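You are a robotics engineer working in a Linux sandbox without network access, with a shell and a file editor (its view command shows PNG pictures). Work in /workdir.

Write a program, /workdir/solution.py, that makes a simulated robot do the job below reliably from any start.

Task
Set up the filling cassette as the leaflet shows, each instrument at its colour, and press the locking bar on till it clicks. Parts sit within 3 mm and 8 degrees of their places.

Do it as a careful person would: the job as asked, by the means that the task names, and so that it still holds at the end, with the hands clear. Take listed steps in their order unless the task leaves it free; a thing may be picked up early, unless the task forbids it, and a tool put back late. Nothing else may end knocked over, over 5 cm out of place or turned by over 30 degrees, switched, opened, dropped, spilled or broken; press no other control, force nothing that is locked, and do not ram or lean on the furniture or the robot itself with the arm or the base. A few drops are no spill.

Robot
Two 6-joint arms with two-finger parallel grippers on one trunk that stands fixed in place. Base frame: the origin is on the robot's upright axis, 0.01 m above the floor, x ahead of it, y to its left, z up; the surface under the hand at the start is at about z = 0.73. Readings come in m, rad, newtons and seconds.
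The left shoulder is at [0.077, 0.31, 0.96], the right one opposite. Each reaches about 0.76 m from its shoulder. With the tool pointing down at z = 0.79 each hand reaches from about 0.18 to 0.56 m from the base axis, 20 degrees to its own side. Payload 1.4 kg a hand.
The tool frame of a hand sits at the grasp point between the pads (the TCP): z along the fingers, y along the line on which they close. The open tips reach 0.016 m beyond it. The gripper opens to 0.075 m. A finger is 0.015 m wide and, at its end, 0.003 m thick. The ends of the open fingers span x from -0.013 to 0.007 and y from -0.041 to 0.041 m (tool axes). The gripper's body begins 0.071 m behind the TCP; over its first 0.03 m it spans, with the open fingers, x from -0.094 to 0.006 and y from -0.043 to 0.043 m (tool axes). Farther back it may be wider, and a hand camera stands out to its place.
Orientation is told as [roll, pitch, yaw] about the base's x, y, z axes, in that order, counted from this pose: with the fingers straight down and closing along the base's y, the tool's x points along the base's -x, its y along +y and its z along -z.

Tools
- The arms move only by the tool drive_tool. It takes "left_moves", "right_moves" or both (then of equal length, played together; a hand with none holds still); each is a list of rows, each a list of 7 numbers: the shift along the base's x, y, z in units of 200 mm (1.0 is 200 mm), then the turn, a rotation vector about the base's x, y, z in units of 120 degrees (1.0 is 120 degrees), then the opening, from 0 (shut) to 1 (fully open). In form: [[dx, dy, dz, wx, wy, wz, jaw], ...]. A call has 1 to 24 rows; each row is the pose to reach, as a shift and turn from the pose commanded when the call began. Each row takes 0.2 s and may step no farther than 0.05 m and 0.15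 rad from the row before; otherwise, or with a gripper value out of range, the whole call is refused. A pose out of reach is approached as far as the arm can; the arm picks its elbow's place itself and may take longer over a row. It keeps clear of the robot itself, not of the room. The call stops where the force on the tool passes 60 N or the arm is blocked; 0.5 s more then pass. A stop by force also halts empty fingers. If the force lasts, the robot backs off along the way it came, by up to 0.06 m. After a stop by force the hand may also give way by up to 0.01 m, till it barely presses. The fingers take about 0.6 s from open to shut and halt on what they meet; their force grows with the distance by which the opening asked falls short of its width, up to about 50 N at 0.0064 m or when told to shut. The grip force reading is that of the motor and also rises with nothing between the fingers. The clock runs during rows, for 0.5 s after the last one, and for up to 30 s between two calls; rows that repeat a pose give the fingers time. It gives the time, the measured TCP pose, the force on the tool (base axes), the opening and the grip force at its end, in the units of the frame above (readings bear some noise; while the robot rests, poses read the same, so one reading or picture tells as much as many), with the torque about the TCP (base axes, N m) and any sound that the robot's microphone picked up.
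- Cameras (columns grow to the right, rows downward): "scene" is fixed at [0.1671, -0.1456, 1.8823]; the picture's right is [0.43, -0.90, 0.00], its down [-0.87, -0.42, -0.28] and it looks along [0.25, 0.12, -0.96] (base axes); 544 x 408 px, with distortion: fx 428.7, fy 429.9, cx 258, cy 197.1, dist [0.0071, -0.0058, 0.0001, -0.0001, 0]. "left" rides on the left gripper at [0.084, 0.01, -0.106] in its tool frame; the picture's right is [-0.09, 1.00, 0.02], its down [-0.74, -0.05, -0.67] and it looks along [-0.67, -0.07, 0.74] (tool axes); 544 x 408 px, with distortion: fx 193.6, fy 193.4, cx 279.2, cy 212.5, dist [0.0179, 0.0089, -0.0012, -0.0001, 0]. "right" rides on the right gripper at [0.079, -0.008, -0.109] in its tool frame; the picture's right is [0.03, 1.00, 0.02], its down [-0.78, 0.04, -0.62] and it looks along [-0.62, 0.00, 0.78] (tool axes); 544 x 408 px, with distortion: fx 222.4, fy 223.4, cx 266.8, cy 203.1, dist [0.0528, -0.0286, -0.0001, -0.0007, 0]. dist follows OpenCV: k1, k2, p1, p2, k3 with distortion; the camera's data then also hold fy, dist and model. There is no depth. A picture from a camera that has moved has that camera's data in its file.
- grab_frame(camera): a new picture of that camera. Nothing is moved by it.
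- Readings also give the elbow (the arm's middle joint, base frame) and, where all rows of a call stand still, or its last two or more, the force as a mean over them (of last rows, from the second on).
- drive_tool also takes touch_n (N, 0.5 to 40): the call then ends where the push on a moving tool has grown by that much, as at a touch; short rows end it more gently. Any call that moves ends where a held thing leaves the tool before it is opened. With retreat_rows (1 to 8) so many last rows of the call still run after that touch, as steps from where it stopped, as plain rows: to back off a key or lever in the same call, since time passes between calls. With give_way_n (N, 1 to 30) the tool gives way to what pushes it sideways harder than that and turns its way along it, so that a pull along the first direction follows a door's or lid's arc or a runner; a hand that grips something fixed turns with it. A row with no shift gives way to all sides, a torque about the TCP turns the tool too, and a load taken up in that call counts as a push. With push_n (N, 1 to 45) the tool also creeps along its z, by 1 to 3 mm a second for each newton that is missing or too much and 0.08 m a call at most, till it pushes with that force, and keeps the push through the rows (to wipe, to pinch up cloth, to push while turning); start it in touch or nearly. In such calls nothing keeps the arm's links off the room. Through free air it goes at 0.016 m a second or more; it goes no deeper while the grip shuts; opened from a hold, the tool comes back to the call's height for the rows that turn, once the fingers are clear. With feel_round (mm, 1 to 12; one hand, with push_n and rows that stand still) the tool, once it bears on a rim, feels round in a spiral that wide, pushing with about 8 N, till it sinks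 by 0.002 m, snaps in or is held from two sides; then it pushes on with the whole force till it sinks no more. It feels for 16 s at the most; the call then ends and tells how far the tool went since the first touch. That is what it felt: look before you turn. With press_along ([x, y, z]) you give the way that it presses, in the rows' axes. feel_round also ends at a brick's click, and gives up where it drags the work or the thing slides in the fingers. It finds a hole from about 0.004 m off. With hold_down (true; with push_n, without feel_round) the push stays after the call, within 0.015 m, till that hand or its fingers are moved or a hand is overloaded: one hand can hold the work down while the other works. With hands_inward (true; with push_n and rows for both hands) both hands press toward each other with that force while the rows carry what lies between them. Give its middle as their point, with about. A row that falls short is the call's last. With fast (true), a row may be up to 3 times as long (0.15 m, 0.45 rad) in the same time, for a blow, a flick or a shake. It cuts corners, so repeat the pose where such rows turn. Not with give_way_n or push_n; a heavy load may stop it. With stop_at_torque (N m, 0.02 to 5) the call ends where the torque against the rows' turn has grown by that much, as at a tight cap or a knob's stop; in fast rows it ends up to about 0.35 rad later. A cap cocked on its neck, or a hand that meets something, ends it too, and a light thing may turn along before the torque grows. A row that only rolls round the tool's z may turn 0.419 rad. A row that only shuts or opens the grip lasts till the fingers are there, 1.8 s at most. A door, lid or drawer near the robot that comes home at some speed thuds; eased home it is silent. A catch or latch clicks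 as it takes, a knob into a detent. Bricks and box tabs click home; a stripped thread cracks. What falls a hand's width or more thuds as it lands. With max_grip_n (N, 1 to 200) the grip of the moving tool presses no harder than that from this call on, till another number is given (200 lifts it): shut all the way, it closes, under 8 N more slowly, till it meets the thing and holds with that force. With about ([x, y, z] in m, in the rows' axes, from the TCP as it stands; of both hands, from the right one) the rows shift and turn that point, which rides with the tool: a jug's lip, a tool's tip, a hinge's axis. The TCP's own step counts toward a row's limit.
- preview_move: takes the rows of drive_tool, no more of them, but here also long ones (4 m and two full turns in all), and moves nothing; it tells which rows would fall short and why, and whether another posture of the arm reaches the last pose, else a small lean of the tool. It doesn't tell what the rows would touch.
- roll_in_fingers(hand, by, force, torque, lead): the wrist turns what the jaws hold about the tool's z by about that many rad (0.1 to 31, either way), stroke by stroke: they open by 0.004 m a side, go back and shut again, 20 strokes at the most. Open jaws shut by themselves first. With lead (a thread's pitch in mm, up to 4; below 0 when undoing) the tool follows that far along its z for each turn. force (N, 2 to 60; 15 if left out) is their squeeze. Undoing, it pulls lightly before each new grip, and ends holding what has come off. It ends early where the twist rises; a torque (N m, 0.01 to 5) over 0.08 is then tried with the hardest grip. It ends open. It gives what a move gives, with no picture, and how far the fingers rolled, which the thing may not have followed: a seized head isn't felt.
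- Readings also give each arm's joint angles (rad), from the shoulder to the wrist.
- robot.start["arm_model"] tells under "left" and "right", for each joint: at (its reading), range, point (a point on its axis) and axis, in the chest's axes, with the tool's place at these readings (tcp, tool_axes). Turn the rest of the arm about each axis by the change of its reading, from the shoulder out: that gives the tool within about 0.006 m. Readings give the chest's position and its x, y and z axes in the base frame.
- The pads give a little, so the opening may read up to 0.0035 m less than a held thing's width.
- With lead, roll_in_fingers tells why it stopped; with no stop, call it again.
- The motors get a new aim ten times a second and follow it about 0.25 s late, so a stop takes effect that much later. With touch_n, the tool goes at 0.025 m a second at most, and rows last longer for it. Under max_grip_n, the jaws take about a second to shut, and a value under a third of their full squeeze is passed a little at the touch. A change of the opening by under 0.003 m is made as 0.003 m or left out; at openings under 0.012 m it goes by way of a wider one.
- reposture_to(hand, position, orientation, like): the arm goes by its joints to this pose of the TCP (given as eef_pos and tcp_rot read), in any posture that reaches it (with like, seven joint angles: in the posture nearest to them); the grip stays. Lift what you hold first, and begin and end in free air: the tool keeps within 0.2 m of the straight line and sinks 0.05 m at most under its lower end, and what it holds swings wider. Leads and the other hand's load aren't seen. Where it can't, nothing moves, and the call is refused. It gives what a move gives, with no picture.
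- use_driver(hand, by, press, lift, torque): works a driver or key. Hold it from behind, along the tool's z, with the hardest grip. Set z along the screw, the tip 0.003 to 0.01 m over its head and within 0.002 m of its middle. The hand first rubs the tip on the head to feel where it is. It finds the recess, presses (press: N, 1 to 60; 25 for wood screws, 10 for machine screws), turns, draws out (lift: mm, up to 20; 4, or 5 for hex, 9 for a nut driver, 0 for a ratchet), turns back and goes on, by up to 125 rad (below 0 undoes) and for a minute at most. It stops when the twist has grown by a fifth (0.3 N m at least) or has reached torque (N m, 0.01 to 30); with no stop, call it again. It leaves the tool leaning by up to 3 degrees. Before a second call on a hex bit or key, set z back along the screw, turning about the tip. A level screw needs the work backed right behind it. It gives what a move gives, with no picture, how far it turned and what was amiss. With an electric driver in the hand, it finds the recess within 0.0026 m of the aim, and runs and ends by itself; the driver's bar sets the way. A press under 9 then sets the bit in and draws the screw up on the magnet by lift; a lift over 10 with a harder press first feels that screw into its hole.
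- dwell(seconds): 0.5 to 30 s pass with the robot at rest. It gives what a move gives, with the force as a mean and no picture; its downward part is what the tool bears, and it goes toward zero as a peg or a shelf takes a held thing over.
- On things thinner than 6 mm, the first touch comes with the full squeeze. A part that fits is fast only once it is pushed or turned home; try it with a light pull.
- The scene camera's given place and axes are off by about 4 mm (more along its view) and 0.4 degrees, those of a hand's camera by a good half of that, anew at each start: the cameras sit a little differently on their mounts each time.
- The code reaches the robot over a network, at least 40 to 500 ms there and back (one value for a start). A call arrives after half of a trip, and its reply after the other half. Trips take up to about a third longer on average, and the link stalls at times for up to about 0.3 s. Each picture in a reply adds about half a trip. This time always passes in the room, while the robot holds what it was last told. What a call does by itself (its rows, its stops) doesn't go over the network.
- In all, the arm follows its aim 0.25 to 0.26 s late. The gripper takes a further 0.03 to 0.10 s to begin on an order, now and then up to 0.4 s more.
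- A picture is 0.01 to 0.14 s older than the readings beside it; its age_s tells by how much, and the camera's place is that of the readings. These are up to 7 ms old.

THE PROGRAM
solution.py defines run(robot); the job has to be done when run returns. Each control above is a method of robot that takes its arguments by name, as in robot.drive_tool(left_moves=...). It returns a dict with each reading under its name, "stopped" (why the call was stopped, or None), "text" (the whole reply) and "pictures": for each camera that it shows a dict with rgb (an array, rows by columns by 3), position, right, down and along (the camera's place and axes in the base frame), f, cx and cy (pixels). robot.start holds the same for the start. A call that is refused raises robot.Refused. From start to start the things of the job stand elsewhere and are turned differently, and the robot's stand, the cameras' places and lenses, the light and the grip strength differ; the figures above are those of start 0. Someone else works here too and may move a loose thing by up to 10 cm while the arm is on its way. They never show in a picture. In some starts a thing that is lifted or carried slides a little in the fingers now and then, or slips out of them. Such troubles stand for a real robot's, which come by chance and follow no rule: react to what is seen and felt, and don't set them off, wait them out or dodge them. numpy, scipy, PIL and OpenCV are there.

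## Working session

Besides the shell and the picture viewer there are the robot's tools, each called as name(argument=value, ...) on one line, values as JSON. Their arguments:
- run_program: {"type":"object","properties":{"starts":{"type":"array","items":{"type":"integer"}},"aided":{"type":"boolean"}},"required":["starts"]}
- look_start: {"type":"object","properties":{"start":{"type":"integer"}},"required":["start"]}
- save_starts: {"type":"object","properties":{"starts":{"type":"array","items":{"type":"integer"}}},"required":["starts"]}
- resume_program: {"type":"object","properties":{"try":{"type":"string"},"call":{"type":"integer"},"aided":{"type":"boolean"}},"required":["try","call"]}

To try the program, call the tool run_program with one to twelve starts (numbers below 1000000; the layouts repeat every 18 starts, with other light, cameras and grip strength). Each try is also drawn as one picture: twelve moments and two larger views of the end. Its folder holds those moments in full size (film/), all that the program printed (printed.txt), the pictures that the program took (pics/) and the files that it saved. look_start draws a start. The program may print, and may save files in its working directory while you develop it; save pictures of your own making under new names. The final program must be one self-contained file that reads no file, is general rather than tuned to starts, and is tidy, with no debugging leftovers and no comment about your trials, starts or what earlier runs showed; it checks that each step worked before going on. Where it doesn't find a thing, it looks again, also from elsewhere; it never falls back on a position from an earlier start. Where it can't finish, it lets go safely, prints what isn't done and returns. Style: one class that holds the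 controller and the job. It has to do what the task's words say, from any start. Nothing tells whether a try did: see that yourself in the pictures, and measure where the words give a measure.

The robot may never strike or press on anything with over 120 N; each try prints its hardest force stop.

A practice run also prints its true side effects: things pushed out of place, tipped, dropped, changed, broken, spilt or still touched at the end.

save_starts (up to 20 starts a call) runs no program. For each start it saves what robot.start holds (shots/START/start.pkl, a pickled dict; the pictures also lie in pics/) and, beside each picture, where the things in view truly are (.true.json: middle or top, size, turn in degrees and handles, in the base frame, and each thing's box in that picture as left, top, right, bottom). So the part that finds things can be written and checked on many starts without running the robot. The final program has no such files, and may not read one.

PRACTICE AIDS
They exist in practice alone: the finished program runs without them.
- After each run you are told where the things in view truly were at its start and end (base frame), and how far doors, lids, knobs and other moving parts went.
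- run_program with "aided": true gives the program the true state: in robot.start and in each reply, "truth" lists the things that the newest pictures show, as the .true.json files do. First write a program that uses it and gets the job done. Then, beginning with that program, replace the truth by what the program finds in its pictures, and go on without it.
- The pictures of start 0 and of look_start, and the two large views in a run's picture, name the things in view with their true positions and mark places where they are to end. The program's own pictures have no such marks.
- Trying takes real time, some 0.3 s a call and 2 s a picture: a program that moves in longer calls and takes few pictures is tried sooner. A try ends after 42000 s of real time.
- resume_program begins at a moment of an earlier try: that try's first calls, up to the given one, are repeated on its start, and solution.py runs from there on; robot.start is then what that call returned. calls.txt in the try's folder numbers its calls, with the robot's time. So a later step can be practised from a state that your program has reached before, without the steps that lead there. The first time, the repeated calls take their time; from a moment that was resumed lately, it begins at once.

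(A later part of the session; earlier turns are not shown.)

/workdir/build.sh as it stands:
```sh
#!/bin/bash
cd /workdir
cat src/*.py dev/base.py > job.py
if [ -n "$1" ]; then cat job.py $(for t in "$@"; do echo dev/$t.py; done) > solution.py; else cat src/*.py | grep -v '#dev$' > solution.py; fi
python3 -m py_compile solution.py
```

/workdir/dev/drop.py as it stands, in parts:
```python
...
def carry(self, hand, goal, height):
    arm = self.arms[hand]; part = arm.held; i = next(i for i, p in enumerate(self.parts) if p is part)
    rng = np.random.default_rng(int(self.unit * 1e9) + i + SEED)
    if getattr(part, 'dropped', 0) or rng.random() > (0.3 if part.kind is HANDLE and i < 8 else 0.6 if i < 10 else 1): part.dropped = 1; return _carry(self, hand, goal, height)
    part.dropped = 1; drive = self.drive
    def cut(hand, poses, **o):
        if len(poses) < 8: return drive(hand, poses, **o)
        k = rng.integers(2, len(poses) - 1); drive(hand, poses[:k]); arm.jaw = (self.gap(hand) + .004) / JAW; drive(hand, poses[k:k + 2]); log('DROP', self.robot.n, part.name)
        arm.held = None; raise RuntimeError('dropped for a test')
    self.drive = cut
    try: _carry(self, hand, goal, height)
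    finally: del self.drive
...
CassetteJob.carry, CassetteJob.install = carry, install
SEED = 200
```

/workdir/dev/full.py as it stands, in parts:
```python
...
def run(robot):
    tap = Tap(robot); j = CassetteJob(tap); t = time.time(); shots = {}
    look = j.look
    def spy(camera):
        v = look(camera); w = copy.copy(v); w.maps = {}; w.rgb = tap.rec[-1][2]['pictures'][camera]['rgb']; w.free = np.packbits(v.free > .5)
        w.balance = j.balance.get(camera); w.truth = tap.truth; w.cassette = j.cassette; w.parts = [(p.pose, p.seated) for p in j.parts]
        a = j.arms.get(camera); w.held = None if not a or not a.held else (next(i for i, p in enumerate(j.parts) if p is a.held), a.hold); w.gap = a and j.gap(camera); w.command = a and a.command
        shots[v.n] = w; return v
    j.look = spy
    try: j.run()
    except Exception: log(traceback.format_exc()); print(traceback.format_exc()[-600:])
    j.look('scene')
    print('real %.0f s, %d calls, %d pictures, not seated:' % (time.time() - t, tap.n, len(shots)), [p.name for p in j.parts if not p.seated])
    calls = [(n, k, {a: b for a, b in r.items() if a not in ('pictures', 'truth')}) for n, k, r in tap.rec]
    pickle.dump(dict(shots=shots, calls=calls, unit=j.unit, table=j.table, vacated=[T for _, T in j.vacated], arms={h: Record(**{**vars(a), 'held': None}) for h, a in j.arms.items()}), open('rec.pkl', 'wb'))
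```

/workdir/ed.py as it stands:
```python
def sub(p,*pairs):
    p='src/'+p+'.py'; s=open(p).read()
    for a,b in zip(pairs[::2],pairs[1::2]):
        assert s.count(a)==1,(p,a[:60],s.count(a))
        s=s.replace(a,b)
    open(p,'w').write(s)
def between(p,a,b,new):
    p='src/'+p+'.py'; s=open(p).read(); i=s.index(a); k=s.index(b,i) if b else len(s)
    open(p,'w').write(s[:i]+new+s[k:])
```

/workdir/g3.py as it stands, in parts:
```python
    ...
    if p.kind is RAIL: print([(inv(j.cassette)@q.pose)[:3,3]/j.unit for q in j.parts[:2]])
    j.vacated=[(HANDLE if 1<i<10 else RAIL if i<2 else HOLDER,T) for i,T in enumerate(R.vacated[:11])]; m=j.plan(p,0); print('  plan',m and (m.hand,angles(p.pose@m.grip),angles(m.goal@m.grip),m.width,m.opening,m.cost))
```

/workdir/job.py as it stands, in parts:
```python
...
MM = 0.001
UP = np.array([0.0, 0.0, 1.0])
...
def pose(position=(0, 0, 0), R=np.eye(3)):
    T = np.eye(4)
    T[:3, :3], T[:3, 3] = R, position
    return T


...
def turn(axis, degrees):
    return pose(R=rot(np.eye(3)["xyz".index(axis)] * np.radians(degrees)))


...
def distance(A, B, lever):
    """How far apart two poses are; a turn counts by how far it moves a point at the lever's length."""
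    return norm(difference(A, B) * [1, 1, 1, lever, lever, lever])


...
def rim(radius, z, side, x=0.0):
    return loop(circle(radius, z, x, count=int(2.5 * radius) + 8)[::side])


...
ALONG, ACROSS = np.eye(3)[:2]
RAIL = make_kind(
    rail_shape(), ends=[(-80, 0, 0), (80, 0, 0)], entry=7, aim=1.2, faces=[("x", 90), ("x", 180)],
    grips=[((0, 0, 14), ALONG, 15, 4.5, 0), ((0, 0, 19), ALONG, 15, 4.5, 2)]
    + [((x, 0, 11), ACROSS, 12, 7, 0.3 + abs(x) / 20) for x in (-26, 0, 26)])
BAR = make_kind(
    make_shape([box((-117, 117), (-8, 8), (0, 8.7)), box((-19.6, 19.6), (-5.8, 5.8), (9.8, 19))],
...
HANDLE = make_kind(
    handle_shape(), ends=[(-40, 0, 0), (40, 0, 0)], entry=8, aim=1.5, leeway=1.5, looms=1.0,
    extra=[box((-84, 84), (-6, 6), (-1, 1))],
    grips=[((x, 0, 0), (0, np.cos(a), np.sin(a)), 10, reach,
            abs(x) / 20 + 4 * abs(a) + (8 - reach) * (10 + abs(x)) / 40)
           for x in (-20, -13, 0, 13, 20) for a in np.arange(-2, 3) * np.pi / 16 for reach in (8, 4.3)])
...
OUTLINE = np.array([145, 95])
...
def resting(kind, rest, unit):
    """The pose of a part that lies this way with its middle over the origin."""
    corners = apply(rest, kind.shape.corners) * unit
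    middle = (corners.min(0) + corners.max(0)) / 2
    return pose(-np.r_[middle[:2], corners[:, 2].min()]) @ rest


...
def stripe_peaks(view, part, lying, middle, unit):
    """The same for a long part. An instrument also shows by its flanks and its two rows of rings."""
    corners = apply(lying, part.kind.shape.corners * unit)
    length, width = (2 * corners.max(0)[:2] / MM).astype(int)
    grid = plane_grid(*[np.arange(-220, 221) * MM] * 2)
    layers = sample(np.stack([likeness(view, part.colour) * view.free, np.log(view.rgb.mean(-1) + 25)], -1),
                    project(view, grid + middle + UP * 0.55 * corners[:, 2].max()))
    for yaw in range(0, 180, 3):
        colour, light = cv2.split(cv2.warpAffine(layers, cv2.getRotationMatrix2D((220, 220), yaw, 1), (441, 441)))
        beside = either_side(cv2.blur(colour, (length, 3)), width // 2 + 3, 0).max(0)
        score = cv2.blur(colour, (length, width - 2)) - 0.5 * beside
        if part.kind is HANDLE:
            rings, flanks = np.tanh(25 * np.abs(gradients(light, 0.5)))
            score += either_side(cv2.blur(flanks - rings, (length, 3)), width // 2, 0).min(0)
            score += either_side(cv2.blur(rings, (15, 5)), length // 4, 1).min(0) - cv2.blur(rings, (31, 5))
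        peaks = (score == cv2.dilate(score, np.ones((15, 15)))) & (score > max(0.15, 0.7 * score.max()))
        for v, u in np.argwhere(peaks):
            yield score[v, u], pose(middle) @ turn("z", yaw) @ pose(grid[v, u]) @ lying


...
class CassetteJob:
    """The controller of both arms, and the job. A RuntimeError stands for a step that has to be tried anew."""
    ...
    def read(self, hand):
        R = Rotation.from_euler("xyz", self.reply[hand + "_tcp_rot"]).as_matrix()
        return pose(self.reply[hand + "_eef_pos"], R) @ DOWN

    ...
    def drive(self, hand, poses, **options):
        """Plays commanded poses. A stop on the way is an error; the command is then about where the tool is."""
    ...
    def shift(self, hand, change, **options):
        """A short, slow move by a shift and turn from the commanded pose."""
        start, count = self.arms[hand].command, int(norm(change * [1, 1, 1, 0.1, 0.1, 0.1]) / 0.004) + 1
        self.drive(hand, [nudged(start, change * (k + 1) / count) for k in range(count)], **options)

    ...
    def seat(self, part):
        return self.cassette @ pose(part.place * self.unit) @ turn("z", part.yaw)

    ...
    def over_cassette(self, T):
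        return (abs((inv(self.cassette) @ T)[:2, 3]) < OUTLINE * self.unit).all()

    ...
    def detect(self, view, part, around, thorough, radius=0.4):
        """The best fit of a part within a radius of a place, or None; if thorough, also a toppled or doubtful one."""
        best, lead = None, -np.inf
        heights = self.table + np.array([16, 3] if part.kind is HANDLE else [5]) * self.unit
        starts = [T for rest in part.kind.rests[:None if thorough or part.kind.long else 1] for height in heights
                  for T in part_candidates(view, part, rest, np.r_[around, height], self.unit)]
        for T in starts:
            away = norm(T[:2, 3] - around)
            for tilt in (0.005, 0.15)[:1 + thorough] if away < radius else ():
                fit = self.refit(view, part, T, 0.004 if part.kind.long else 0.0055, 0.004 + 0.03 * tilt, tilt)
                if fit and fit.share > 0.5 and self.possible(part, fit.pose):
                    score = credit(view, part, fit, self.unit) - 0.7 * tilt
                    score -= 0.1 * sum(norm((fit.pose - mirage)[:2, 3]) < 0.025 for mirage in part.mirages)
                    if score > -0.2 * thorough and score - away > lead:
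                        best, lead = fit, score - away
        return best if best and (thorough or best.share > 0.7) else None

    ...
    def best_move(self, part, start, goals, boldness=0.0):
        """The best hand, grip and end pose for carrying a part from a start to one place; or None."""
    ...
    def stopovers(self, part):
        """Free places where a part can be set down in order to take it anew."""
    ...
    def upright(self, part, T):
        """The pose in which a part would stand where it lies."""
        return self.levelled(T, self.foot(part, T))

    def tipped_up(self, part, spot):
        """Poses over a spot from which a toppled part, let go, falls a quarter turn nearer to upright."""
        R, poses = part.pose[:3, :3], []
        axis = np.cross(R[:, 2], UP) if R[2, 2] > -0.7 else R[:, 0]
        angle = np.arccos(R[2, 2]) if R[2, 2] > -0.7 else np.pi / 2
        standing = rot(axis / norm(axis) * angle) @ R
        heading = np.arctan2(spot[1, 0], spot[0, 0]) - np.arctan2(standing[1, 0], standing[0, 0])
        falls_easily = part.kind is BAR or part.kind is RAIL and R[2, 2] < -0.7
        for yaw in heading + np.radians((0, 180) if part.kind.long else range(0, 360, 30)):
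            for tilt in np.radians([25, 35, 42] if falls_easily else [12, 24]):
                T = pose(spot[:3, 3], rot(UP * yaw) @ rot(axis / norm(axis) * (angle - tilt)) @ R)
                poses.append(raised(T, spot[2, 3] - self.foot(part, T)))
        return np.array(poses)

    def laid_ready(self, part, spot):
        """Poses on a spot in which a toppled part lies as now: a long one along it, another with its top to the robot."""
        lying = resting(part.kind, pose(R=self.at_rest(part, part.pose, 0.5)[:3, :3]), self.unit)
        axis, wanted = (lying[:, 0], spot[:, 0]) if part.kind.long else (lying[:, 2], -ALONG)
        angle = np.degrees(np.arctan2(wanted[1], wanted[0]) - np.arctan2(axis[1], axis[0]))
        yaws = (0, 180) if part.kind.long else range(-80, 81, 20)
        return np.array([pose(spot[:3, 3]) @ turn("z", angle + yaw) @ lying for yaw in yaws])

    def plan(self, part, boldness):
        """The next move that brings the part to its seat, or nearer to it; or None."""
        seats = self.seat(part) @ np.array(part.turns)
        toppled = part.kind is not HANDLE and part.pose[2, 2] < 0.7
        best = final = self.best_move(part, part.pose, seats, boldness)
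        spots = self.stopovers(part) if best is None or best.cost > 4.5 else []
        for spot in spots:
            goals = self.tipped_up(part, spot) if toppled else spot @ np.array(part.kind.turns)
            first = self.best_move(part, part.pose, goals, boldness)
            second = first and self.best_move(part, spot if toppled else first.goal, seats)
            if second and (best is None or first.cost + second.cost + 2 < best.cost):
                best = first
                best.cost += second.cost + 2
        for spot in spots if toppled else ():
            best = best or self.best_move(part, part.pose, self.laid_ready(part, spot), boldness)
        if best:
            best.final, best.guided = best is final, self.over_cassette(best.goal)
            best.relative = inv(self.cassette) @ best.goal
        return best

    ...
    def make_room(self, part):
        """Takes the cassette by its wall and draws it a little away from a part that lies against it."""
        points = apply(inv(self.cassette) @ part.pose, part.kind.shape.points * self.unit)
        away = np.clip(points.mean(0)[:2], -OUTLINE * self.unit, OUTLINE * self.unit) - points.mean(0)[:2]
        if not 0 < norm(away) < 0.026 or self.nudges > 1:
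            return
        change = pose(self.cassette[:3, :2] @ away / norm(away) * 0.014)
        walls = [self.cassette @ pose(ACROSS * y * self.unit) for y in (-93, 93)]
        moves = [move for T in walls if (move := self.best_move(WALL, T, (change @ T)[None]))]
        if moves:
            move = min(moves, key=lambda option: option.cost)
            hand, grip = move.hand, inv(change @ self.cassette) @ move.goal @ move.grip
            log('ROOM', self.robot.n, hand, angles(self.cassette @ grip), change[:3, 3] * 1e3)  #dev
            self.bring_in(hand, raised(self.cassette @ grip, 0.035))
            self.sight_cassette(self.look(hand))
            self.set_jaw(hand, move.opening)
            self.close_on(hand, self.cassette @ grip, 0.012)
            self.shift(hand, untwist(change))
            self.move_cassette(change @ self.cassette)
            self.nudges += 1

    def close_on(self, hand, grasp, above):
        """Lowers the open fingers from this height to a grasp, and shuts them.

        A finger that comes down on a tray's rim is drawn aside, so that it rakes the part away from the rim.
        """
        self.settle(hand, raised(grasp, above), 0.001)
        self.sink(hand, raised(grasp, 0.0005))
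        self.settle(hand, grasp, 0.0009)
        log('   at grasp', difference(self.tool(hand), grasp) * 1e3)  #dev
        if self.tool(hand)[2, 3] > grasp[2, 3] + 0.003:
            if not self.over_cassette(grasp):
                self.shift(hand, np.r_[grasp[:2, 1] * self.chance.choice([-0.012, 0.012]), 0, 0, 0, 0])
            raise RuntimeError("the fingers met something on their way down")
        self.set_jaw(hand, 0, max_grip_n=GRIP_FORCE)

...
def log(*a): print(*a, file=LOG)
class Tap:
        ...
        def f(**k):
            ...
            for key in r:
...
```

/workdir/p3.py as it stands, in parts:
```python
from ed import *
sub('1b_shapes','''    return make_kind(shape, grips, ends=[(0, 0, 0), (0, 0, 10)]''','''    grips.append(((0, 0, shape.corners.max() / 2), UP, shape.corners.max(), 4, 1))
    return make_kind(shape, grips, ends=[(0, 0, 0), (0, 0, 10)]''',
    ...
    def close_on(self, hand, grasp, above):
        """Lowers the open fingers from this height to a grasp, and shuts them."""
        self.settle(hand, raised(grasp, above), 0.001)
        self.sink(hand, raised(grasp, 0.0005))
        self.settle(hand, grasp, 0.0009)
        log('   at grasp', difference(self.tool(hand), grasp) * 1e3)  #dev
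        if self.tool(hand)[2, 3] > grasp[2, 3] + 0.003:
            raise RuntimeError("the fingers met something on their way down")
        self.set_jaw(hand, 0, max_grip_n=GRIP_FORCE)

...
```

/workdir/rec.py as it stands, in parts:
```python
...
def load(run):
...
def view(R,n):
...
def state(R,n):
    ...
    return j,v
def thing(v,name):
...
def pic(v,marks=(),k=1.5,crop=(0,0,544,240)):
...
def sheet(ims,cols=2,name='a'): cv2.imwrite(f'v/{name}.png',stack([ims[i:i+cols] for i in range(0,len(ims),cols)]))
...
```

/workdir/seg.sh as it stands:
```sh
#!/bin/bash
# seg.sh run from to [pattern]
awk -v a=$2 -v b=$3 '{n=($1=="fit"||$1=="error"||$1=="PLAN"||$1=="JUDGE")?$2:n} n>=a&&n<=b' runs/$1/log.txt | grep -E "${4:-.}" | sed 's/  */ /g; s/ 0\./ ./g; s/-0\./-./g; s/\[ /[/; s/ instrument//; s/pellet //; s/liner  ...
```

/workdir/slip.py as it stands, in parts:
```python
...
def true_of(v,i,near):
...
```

View /workdir/start0/pics/000_scene.png

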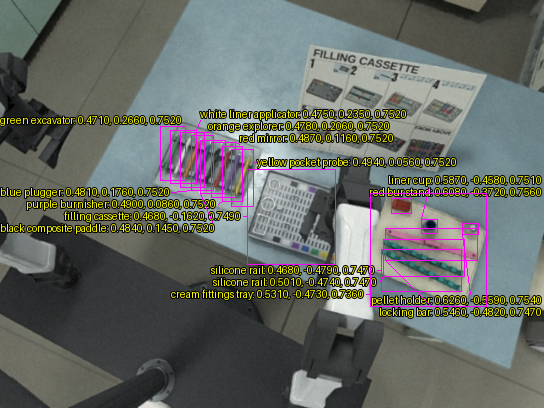

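```bash
cd /workdir && ./seg.sh 020_start25 190 300 | grep 'PLAN\|at grasp\|found' | cut -c1-120 | head -24; OMP_NUM_THREADS=1 python3 - <<'EOF'
from slip import *
R=load('020_start25'); last=None
for n,v in sorted(R.shots.items()):
    if 190<n<310:
        t=true_of(v,4,0); g=thing(v,'grey dry'); s=t and (t['centre'],t['yaw'],t['tilt'],t['foot_top_z'],g and (g['centre'],g['size'],g['foot_top_z']))
        if s!=last: print(n,s)
        last=s
print(R.table)
for n,k,r in R.calls[199:210]+R.calls[221:226]:
    if n!='grab_frame': h='left' if 'left_moves' in k else 'right'; print(h,np.array(k[h+'_moves'][-1][:3])*200,np.array(r[h+'_eef_pos'])*1e3,r[h+'_contact_force'],r[h+'_finger_gap'])
sheet([pic(view(R,n),k=2.5,crop=(140,0,410,200)) for n in (192,194,196,199)],2)
EOF
```

```text
 found 194 yellow [387.1 183. 748.4] [0. . 1.]
PLAN 194 yellow left yaw 2 pitch 10 roll 0 > yaw 1 pitch 10 roll -0 cost 1.1 [0. . 3.9] 
 at grasp [-1.4 . 5.1 4.1 6.1 -2.8]
 found 211 yellow [386.9 183.1 748.4] [0. . 1.]
PLAN 211 yellow left yaw 2 pitch 5 roll 0 > yaw 1 pitch 5 roll -0 cost 1.3 [0. . 3.4] 
 at grasp [-1.6 1. 5.9 5.1 9.8 -1.8]
 found 228 yellow [386.6 182.2 748.4] [0. . 1.]
PLAN 228 yellow left yaw 2 pitch 0 roll 0 > yaw 1 pitch -0 roll -0 cost 1.2 [0. . 2.8] 
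 at grasp [-2.7 .8 5.5 3. 12.7 -1.2]
 found 245 yellow [386.9 182.5 748.4] [0. . 1.]
PLAN 245 yellow left yaw 1 pitch 0 roll 0 > yaw 1 pitch -0 roll -0 cost 1.5 [0. . 2.8] 
 at grasp [-.7 .5 6.1 1.5 6.8 -.6]
 found 262 yellow [386.5 182.6 748.4] [0. . 1.]
PLAN 262 yellow left yaw 2 pitch 10 roll 0 > yaw 1 pitch 10 roll -0 cost 1.6 [0. . 3.9] 
 at grasp [-2.2 1.1 3.7 2. 8.8 -2.1]
 found 279 yellow [386.7 182.6 748.4] [0. . 1.]
PLAN 279 yellow left yaw 2 pitch 0 roll 0 > yaw 1 pitch -0 roll -0 cost 1.2 [0. . 2.8] 
 at grasp [-2.2 .9 5.4 5.3 9.1 -1.9]
PLAN 295 green left yaw 3 pitch 5 roll 0 > yaw 1 pitch 5 roll -0 cost 1.0 [. -. 3.4] 
PLAN 297 green left yaw 3 pitch 5 roll 0 > yaw 1 pitch 5 roll -0 cost .1 [. . -.2] 
194 ([0.392, 0.192, 0.749], -86.0, 15, [0.742, 0.756], ([0.389, 0.323, 0.757], [0.244, 0.195, 0.025], [0.744, 0.769]))
0.7440241475205238
left [ 0.2 -0.1 -3.3] [389.1 192.1 777. ] [0.2, 0.2, 1.4] 0.0163
left [  0.2   0.1 -14.2] [388.9 191.4 768.6] [-3.4, 1.2, 24.7] 0.0163
left [ 0.4  0.4 -3.7] [387.4 192.4 766.4] [-2.1, 0.1, 28.7] 0.0163
left [ 1.4 -0.4  0. ] [387.4 192.3 766.4] [-0.8, 1.1, 29.0] 0.0163
left [ 1.1 -0.3  0. ] [387.1 193.  766.5] [-1.1, 0.2, 30.4] 0.0163
left [ 1.  -0.7  0. ] [388.1 192.6 766.6] [-2.4, 0.7, 29.5] 0.0163
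left [ 0.  -0.2  0. ] [388.1 191.8 767.4] [-2.9, -0.2, 30.2] 0.0163
left [-0.4 12.   0. ] [387.9 195.4 768. ] [-1.7, -2.9, 29.6] 0.016
left [ 0.  0. 15.] [392.  200.2 771.2] [-0.3, -1.3, 0.1] 0.0163
left [-1.4 -2.1 38.8] [391.4 201.3 808.5] [0.7, -0.2, -3.2] 0.0163
left [ 6.8 -7.9 50.3] [398.8 194.  860.9] [-5.0, 1.2, -0.1] 0.075
left [ 0.9 -0.6  0. ] [386.9 191.4 766.8] [1.2, 0.8, 28.3] 0.0161
left [0.1 0.5 0. ] [388.6 191.9 767.7] [-0.5, 0.3, 27.0] 0.0161
left [-0.4 12.   0. ] [389.  195.2 767.7] [1.3, -2.3, 25.8] 0.0158
left [ 0.  0. 15.] [392.  199.3 771. ] [1.6, -0.7, -0.7] 0.0161
left [-1.9 -2.5 39.2] [391.6 200.4 808.6] [-0.9, -0.3, -1.6] 0.0161Traceback (most recent call last):
  File "<stdin>", line 11, in <module>
  File "/workdir/rec.py", line 9, in view
    v=copy.copy(R.shots[n]); v.rgb=v.rgb.astype(np.float32)*(1 if v.balance is None else v.balance); v.free=np.unpackbits(v.free).reshape(408,544).astype(np.float32); v.maps={}; return v
                ~~~~~~~^^^
KeyError: 192
```

View /workdir/v/a.png

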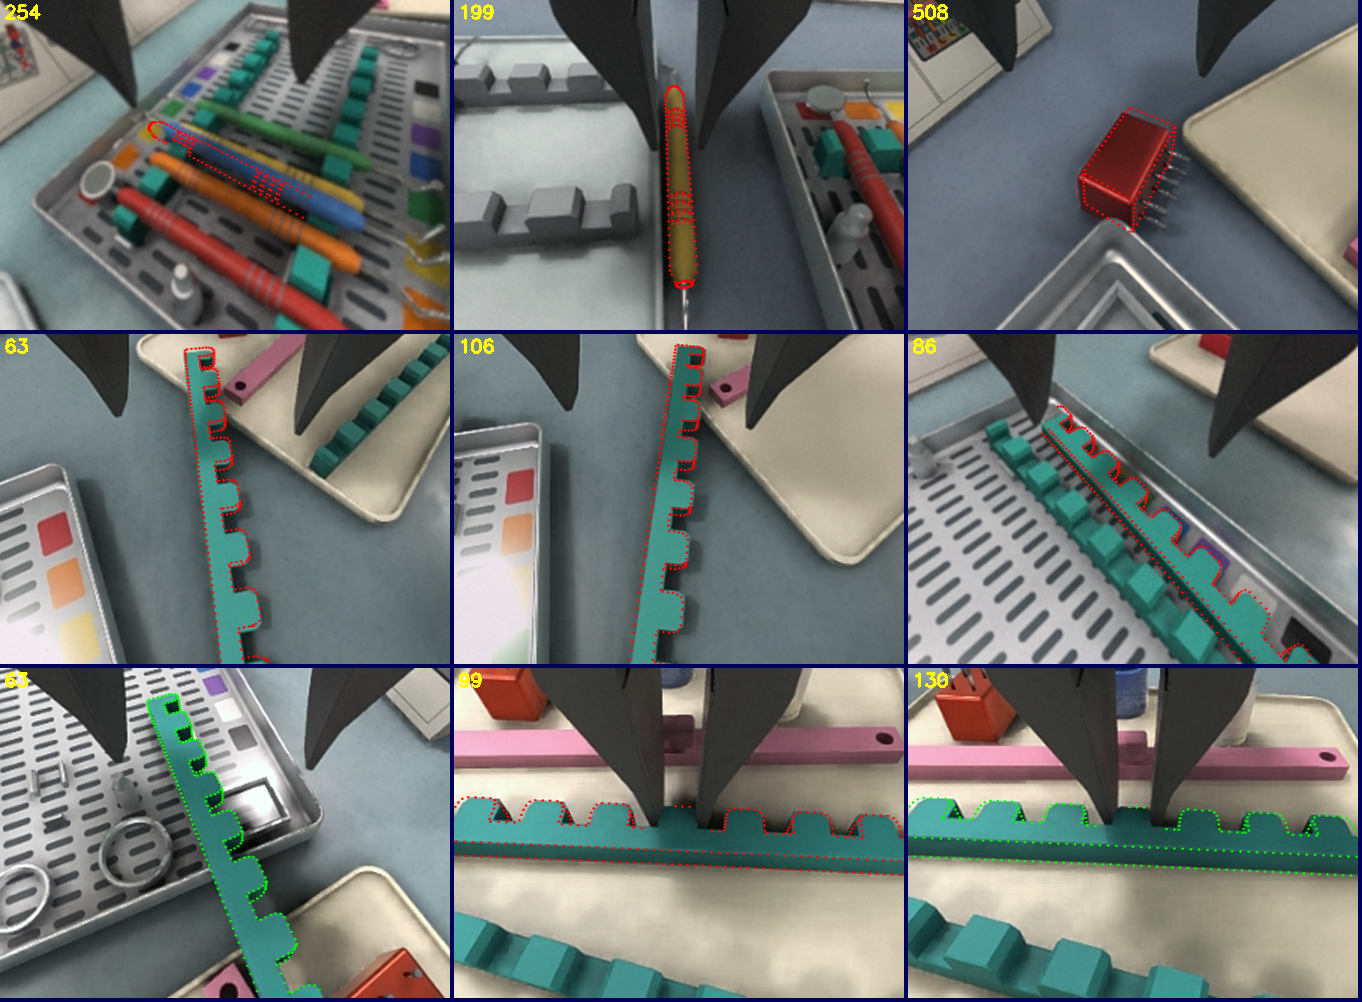

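```bash
cd /workdir && python3 - <<'EOF'
from ed import *
sub('1b_shapes','''    + [((x, 0, 11), ACROSS, 12, 7, 0.3 + abs(x) / 20) for x in (-26, 0, 26)])''',
'''    + [((x, 0, 11), ACROSS, 12, 7, 0.3 + abs(x) / 20) for x in (-26, 0, 26)]
    + [((x, 0, 9.7), UP, 19.4, 3, 0.5 + abs(x) / 20) for x in (-26, 0, 26)])''')
sub('3c_job','''        away = np.clip(points.mean(0)[:2], -OUTLINE * self.unit, OUTLINE * self.unit) - points.mean(0)[:2]
        if not 0 < norm(away) < 0.026 or self.nudges > 1:
''','''        gaps = np.clip(points[:, :2], -OUTLINE * self.unit, OUTLINE * self.unit) - points[:, :2]
        away = gaps.mean(0)
        if self.over_cassette(part.pose) or norm(gaps, axis=1).min() > 0.02 or self.nudges > 1:
''','''        """Lowers the open fingers from this height to a grasp, and shuts them.

        A finger that comes down on a tray's rim is drawn aside, so that it rakes the part away from the rim.
        """
''','''        """Lowers the open fingers from this height to a grasp, and shuts them."""
''','''            if not self.over_cassette(grasp):
                self.shift(hand, np.r_[grasp[:2, 1] * self.chance.choice([-0.012, 0.012]), 0, 0, 0, 0])
''','''            if self.vacated and not self.over_cassette(grasp):
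                self.rake(hand)
''','''    def close_on(self''','''    def rake(self, hand):
        """Draws the fingers, lightly pressing, off a tray's rim, so that they take the part away from it."""
        arm, tool = self.arms[hand], self.tool(hand)
        tray = min((T[:3, 3] - tool[:3, 3] for _, T in self.vacated), key=norm)
        step = -np.sign(tray @ tool[:3, 1]) * tool[:3, 1] * [MM, MM, 0]
        poses = [pose(step * max(k, 0)) @ arm.command for k in range(-4, 15)]
        self.drive(hand, poses, push_n=2, press_along=[0, 0, -1])
        arm.doubt = 1.0

    def close_on(self''')
sub('3b_job','''np.array([16, 3] if part.kind is HANDLE else [5])''','''np.array([16, 3, 30][:2 + thorough] if part.kind is HANDLE else [5])''',
'''        if part.kind is HANDLE:
            spots += [self.seat(other)''','''        if part.kind is RAIL and part.pose[2, 2] < 0.7:
            spots += [self.cassette @ pose(np.array(place) * self.unit) @ turn("z", yaw)
                      for place, yaw in (((-24, 0, 19), 90), ((-24, -19, 0), 0), ((-24, 19, 0), 0))]
        if part.kind is HANDLE:
            spots += [self.seat(other)''',
'''    def tipped_up(self, part, spot):
        """Poses over a spot from which a toppled part, let go, falls a quarter turn nearer to upright."""
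        R, poses = part.pose[:3, :3], []
''','''    def tipped_up(self, part, lying, spot):
        """Poses over a spot from which a part that lay so, let go, falls a quarter turn nearer to upright."""
        R, poses = lying[:3, :3], []
''','self.tipped_up(part, spot) if toppled','self.tipped_up(part, part.pose, spot) if toppled',
'range(-80, 81, 20)','range(-80, 81, 32)',
'''        for spot in spots if toppled else ():
            best = best or self.best_move(part, part.pose, self.laid_ready(part, spot), boldness)
''','''        if toppled and best is None:
            best = self.relaying(part, spots, boldness)
''','''    def plan(self''','''    def relaying(self, part, spots, boldness):
        """The move that lays a toppled part where it can best be tipped up; or None."""
        moves = []
        for spot in spots:
            for goal in self.laid_ready(part, spot):
                move = self.best_move(part, part.pose, goal[None], boldness)
                if move and distance(goal, part.pose, 0.05) > 0.015:
                    then = self.best_move(part, goal, self.tipped_up(part, goal, spot))
                    move.cost += then.cost if then else 20
                    moves.append(move)
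        return min(moves, key=lambda option: option.cost, default=None)

    def plan(self''')
EOF
./build.sh full drop; sed -i "s/m.width,m.opening,m.cost))/'w %.0f cost %.1f'%(m.width*1e3,m.cost),m.relative[:3,3]\/j.unit,m.goal[2,:3],'%.0fs'%(time.time()-t0)))/; s/m=j.plan(p,0)/t0=time.time(); m=j.plan(p,0)/; s/R.vacated\[:11\]/R.vacated[:min(int(i)+1,11)]/" g3.py; OMP_NUM_THREADS=1 python3 g3.py 020_start26:508:12 020_start28:63:0 020_start29:86:1 020_start31:63:0 020_start31:85:0 2>&1 | cut -c1-190
OMP_NUM_THREADS=1 python3 - <<'EOF'
from slip import *
R=load('020_start24')
for n in (252,254,256,258):
    j,v=state(R,n); p=j.parts[6]; p.pose=None; t=true_of(v,6,0); f=j.detect(v,p,np.array(t['centre'][:2]),True); print(n,f and ((inv(j.cassette)@f.pose)[:3,3]/j.unit,f.edge,f.tint))
EOF
```

```text
020_start26:508:12 [166.5 118.6   8.6] [ 1. -0. -0.] grips 64 reach 18 room 0 both 0 final None foot -0.5
  plan None
020_start28:63:0 [-46.  146.2   6.5] [0.1 1.  0. ] grips 109 reach 48 room 101 both 46 final None foot -0.5
[array([-46. , 146.2,   6.5]), array([-61.5, 315.2,   0.5])]
  plan ('right', 'yaw -45 pitch 5 roll -0', 'yaw -98 pitch 1 roll -0', 'w 19 cost 20.7', array([-112.8,  310.5,    6. ]), array([0., 1., 0.]), '0s')
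020_start29:86:1 [-36.8  59.1   6.1] [0. 1. 0.] grips 108 reach 42 room 46 both 20 final None foot 5.0
[array([-23.9,  40.1,   0. ]), array([-36.8,  59.1,   6.1])]
  plan ('right', 'yaw -8 pitch 5 roll -0', 'yaw -4 pitch 5 roll 0', 'w 19 cost 8.9', array([-23.8, -28.6,   6. ]), array([ 0.,  1., -0.]), '1s')
020_start31:63:0 [133.   36.3  13. ] [-0.1  0.2  1. ] grips 144 reach 82 room 124 both 63 final 0.9 foot 6.1
[array([133. ,  36.3,  13. ]), array([298. , -54.2,   1.1])]
  plan ('right', 'yaw -4 pitch -5 roll -6', 'yaw -5 pitch 8 roll -0', 'w 15 cost 0.9', array([-24.,  40.,   0.]), array([0., 0., 1.]), '0s')
020_start31:85:0 [323.  -10.4   6.4] [-0.  1. -0.] grips 110 reach 71 room 104 both 67 final None foot 6.3
[array([323. , -10.4,   6.4]), array([295.6, -54. ,   0.8])]
  plan ('right', 'yaw 4 pitch -5 roll -0', 'yaw -96 pitch -5 roll -0', 'w 15 cost 8.6', array([-33.6,   0.1,  25. ]), array([-0.,  1., -0.]), '1s')
252 (array([-74.6,  -3.6,  28.2]), np.float64(0.4486512809713324), np.float64(0.3130854401516484))
254 (array([-76.2,   0. ,  22.7]), np.float64(0.4216348491168016), np.float64(0.23651963171858423))
256 (array([-70.6,  24.4,   2.7]), np.float64(0.3133815837946431), np.float64(0.4180711546238718))
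258 (array([-74.7,  35. ,  22.1]), np.float64(0.49359697503986616), np.float64(0.26514291880178736))
```

```bash
cd /workdir && cat > w14.py <<'EOF'
from slip import *
import re
for d in sorted(glob.glob('runs/016*'))+sorted(glob.glob('runs/019*'))[:6]:
    R=load(d[5:]); L=open(d+'/log.txt').read(); out=[]
    for i in (0,1):
        n=int(re.findall(r'PLAN (\d+) rail',L)[-i]); j,v=state(R,min(m for m in R.shots if m>n)); p=j.parts[i]; j.vacated=[(RAIL,T) for T in R.vacated[:i+1]]
        p.pose=p.pose@resting(RAIL,turn('x',90),j.unit)
        for spot in j.stopovers(p):
            ms=[j.best_move(p,g,j.tipped_up(p,g,spot)) for g in j.laid_ready(p,spot)]; s=j.best_move(p,spot,j.seat(p)@np.array(p.turns))
            out.append('/'.join('%s%.0f'%(m.hand[0],m.cost) if m else '-' for m in ms)+('' if s else 'X'))
        out.append('|')
    print(int(d[-2:])%18,*out)
EOF
OMP_NUM_THREADS=1 python3 w14.py
```

```text
2 -/- -/- -/- -/- -/- | -/- -/- -/- -/- -/- -/- |
3 -/r5 r5/r7 r7/r7 -/- r7/r5 | r6/r5 -/r6 r5/r7 r7/r7 -/- -/r6 |
4 -/- -/l8 -/- -/- -/- | -/- -/- -/l8 -/- -/- -/- |
5 -/r7 -/- -/- -/- r7/r8 | -/r7 r6/r6 -/- -/- -/- r6/r6 |
6 -/- r6/- -/- -/- -/- | -/- -/- r6/- -/- -/- -/- |
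7 -/- -/- -/l7 -/- -/- | -/- -/- -/- -/l7 -/- -/- |
8 r6/r6 r5/- -/- -/- r6/r6 | r6/r6 -/- r5/- -/- -/- -/r8 |
9 -/- r7/- -/- -/- -/- | -/- -/- r7/- -/- -/- -/- |
10 -/- -/- -/- -/- -/- | -/- -/- -/- -/- -/- r8/- |
11 -/- -/- -/r7 -/r6 -/- | -/- -/- -/- -/r7 -/- r8/- |
12 -/- -/- r6/- r6/- -/- | -/- -/- -/- r6/- r7/- -/- |
13 -/- r5/- -/- -/- -/- | -/- r7/- r5/- -/- -/- r7/- |
14 -/- r5/r8 -/- -/- -/- | -/- -/- r5/r8 -/- -/- r7/- |
15 -/- r7/- -/- -/- -/- | -/- r7/- r7/- -/- -/- r7/- |
16 -/r6 r5/r7 l7/r8 -/- -/- | -/r6 r6/r5 r5/r7 l7/- -/- r7/r5 |
17 -/- r4/- -/- -/- -/- | -/- -/- r5/- -/- -/- -/- |
0 -/- r5/r4 -/- -/- -/- | -/- -/- r5/r4 -/- -/- -/- |
1 r7/- -/- -/- -/- -/- | r7/r7 -/- -/- -/- -/- -/- |
```

```bash
cd /workdir && python3 - <<'EOF'
from ed import *
sub('3b_job','''            for tilt in np.radians([25, 35, 42] if falls_easily else [12, 24]):''','''            for tilt in np.radians([25, 35, 42] if falls_easily else [23, 28, 31] if part.kind.long else [12, 24]):''')
EOF
./build.sh full drop; OMP_NUM_THREADS=1 python3 w14.py
```

```text
2 -/- r7/- -/- -/- -/- | -/- r7/- r7/- -/- -/- r7/- |
3 r6/r4 r4/r5 r5/r6 r6/r7 r5/r4 | r5/r4 -/r5 r4/r5 r6/r6 r6/- r5/r5 |
4 -/- -/l7 -/- -/- -/- | -/- -/- -/l7 -/- -/- -/- |
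5 r5/r5 -/- l8/- -/- r5/r5 | r5/r5 r4/r5 -/- l8/- -/- r4/r4 |
6 -/- r5/- -/- -/- -/- | -/- -/r7 r5/- -/- -/- r7/r7 |
7 -/- l7/- -/l6 -/l7 -/- | r5/- -/- l7/- -/l6 -/- -/- |
8 r5/r5 r4/r7 r7/- -/- r5/r5 | r5/r5 -/r6 r4/r7 r8/- -/- r7/r6 |
9 r7/- r6/- -/- -/- r6/- | r7/- -/- r6/- -/- -/- -/- |
10 -/- -/- -/- -/- -/- | -/- r6/- -/- -/- -/- r6/- |
11 -/- -/- -/r6 r7/r5 -/- | -/- r6/- -/- -/r5 r7/- r6/- |
12 -/- -/- r6/- r6/- -/- | -/- -/- -/- r6/- r6/- -/- |
13 -/- r4/r7 -/- -/- r7/- | -/- r6/- r4/r7 -/- -/- r6/- |
14 -/- r4/r6 -/- -/- r7/- | -/- r6/- r4/r6 -/- -/- r6/- |
15 r6/- r6/- -/- -/- r6/- | r6/- r5/- r6/- -/- -/- r5/- |
16 r7/r5 r4/r6 r6/r6 r8/- r6/- | r10/r5 r4/r4 r4/r6 r6/r6 r8/- r5/r4 |
17 -/- r4/- -/- -/- -/- | -/- -/r7 r4/- -/- -/- r7/r7 |
0 -/- r4/r4 -/- -/r7 -/- | -/- -/- r4/r4 -/- -/- -/- |
1 r6/- -/- -/- -/- r6/- | r6/r6 -/r6 -/- -/- -/- -/r6 |
```

```bash
cd /workdir && python3 - <<'EOF'
from ed import *
sub('3b_job','''            spots += [self.cassette @ pose(np.array(place) * self.unit) @ turn("z", yaw)
                      for place, yaw in (((-24, 0, 19), 90), ((-24, -19, 0), 0), ((-24, 19, 0), 0))]
''','''            spots += [self.cassette @ pose(np.array([x, 0, 19]) * self.unit) @ turn("z", 90) for x in (-76, -24, 54)]
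            spots += [self.cassette @ pose(np.array([-24, y, 0]) * self.unit) for y in (-19, 19)]
''')
EOF
cat > dev/rails.py <<'EOF'
# development only: stop after the rails, each of which is dropped once
_install2 = CassetteJob.install
class Enough(Exception): pass
def install2(self, part):
    if part.kind is not RAIL: raise Enough()
    _install2(self, part)
CassetteJob.install = install2
ALWAYS = True
EOF
sed -i "s/if getattr(part, 'dropped', 0) or rng.random() >/if getattr(part, 'dropped', 0) or rng.random() - ALWAYS >/; s/^SEED = 200/SEED = 200; ALWAYS = False/" dev/drop.py; sed -i "s/print(traceback.format_exc()\[-600:\])/print(traceback.format_exc()[-600:] if 'Enough' not in traceback.format_exc() else '')/" dev/full.py
./build.sh full drop rails; OMP_NUM_THREADS=1 python3 w14.py | grep '^10\|^4 \|^2 '; tail -3 dev/drop.py
```

```text
2 -/- -/- r7/- r6/- -/- -/- -/- | -/- r7/- -/- r7/- r6/- -/- -/- r7/- |
4 -/- -/l6 -/l7 r6/- -/- -/- -/- | -/- -/- -/l6 -/l7 r6/- -/- -/- -/- |
10 -/- -/- -/- r6/- -/- -/- -/- | -/- r6/- -/- -/- r6/- -/- -/- r6/- |
    except RuntimeError as e: part.given_up = 1; log('GIVEUP', self.robot.n, part.name, e); self.look('scene')
CassetteJob.carry, CassetteJob.install = carry, install
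SEED = 200; ALWAYS = False
```

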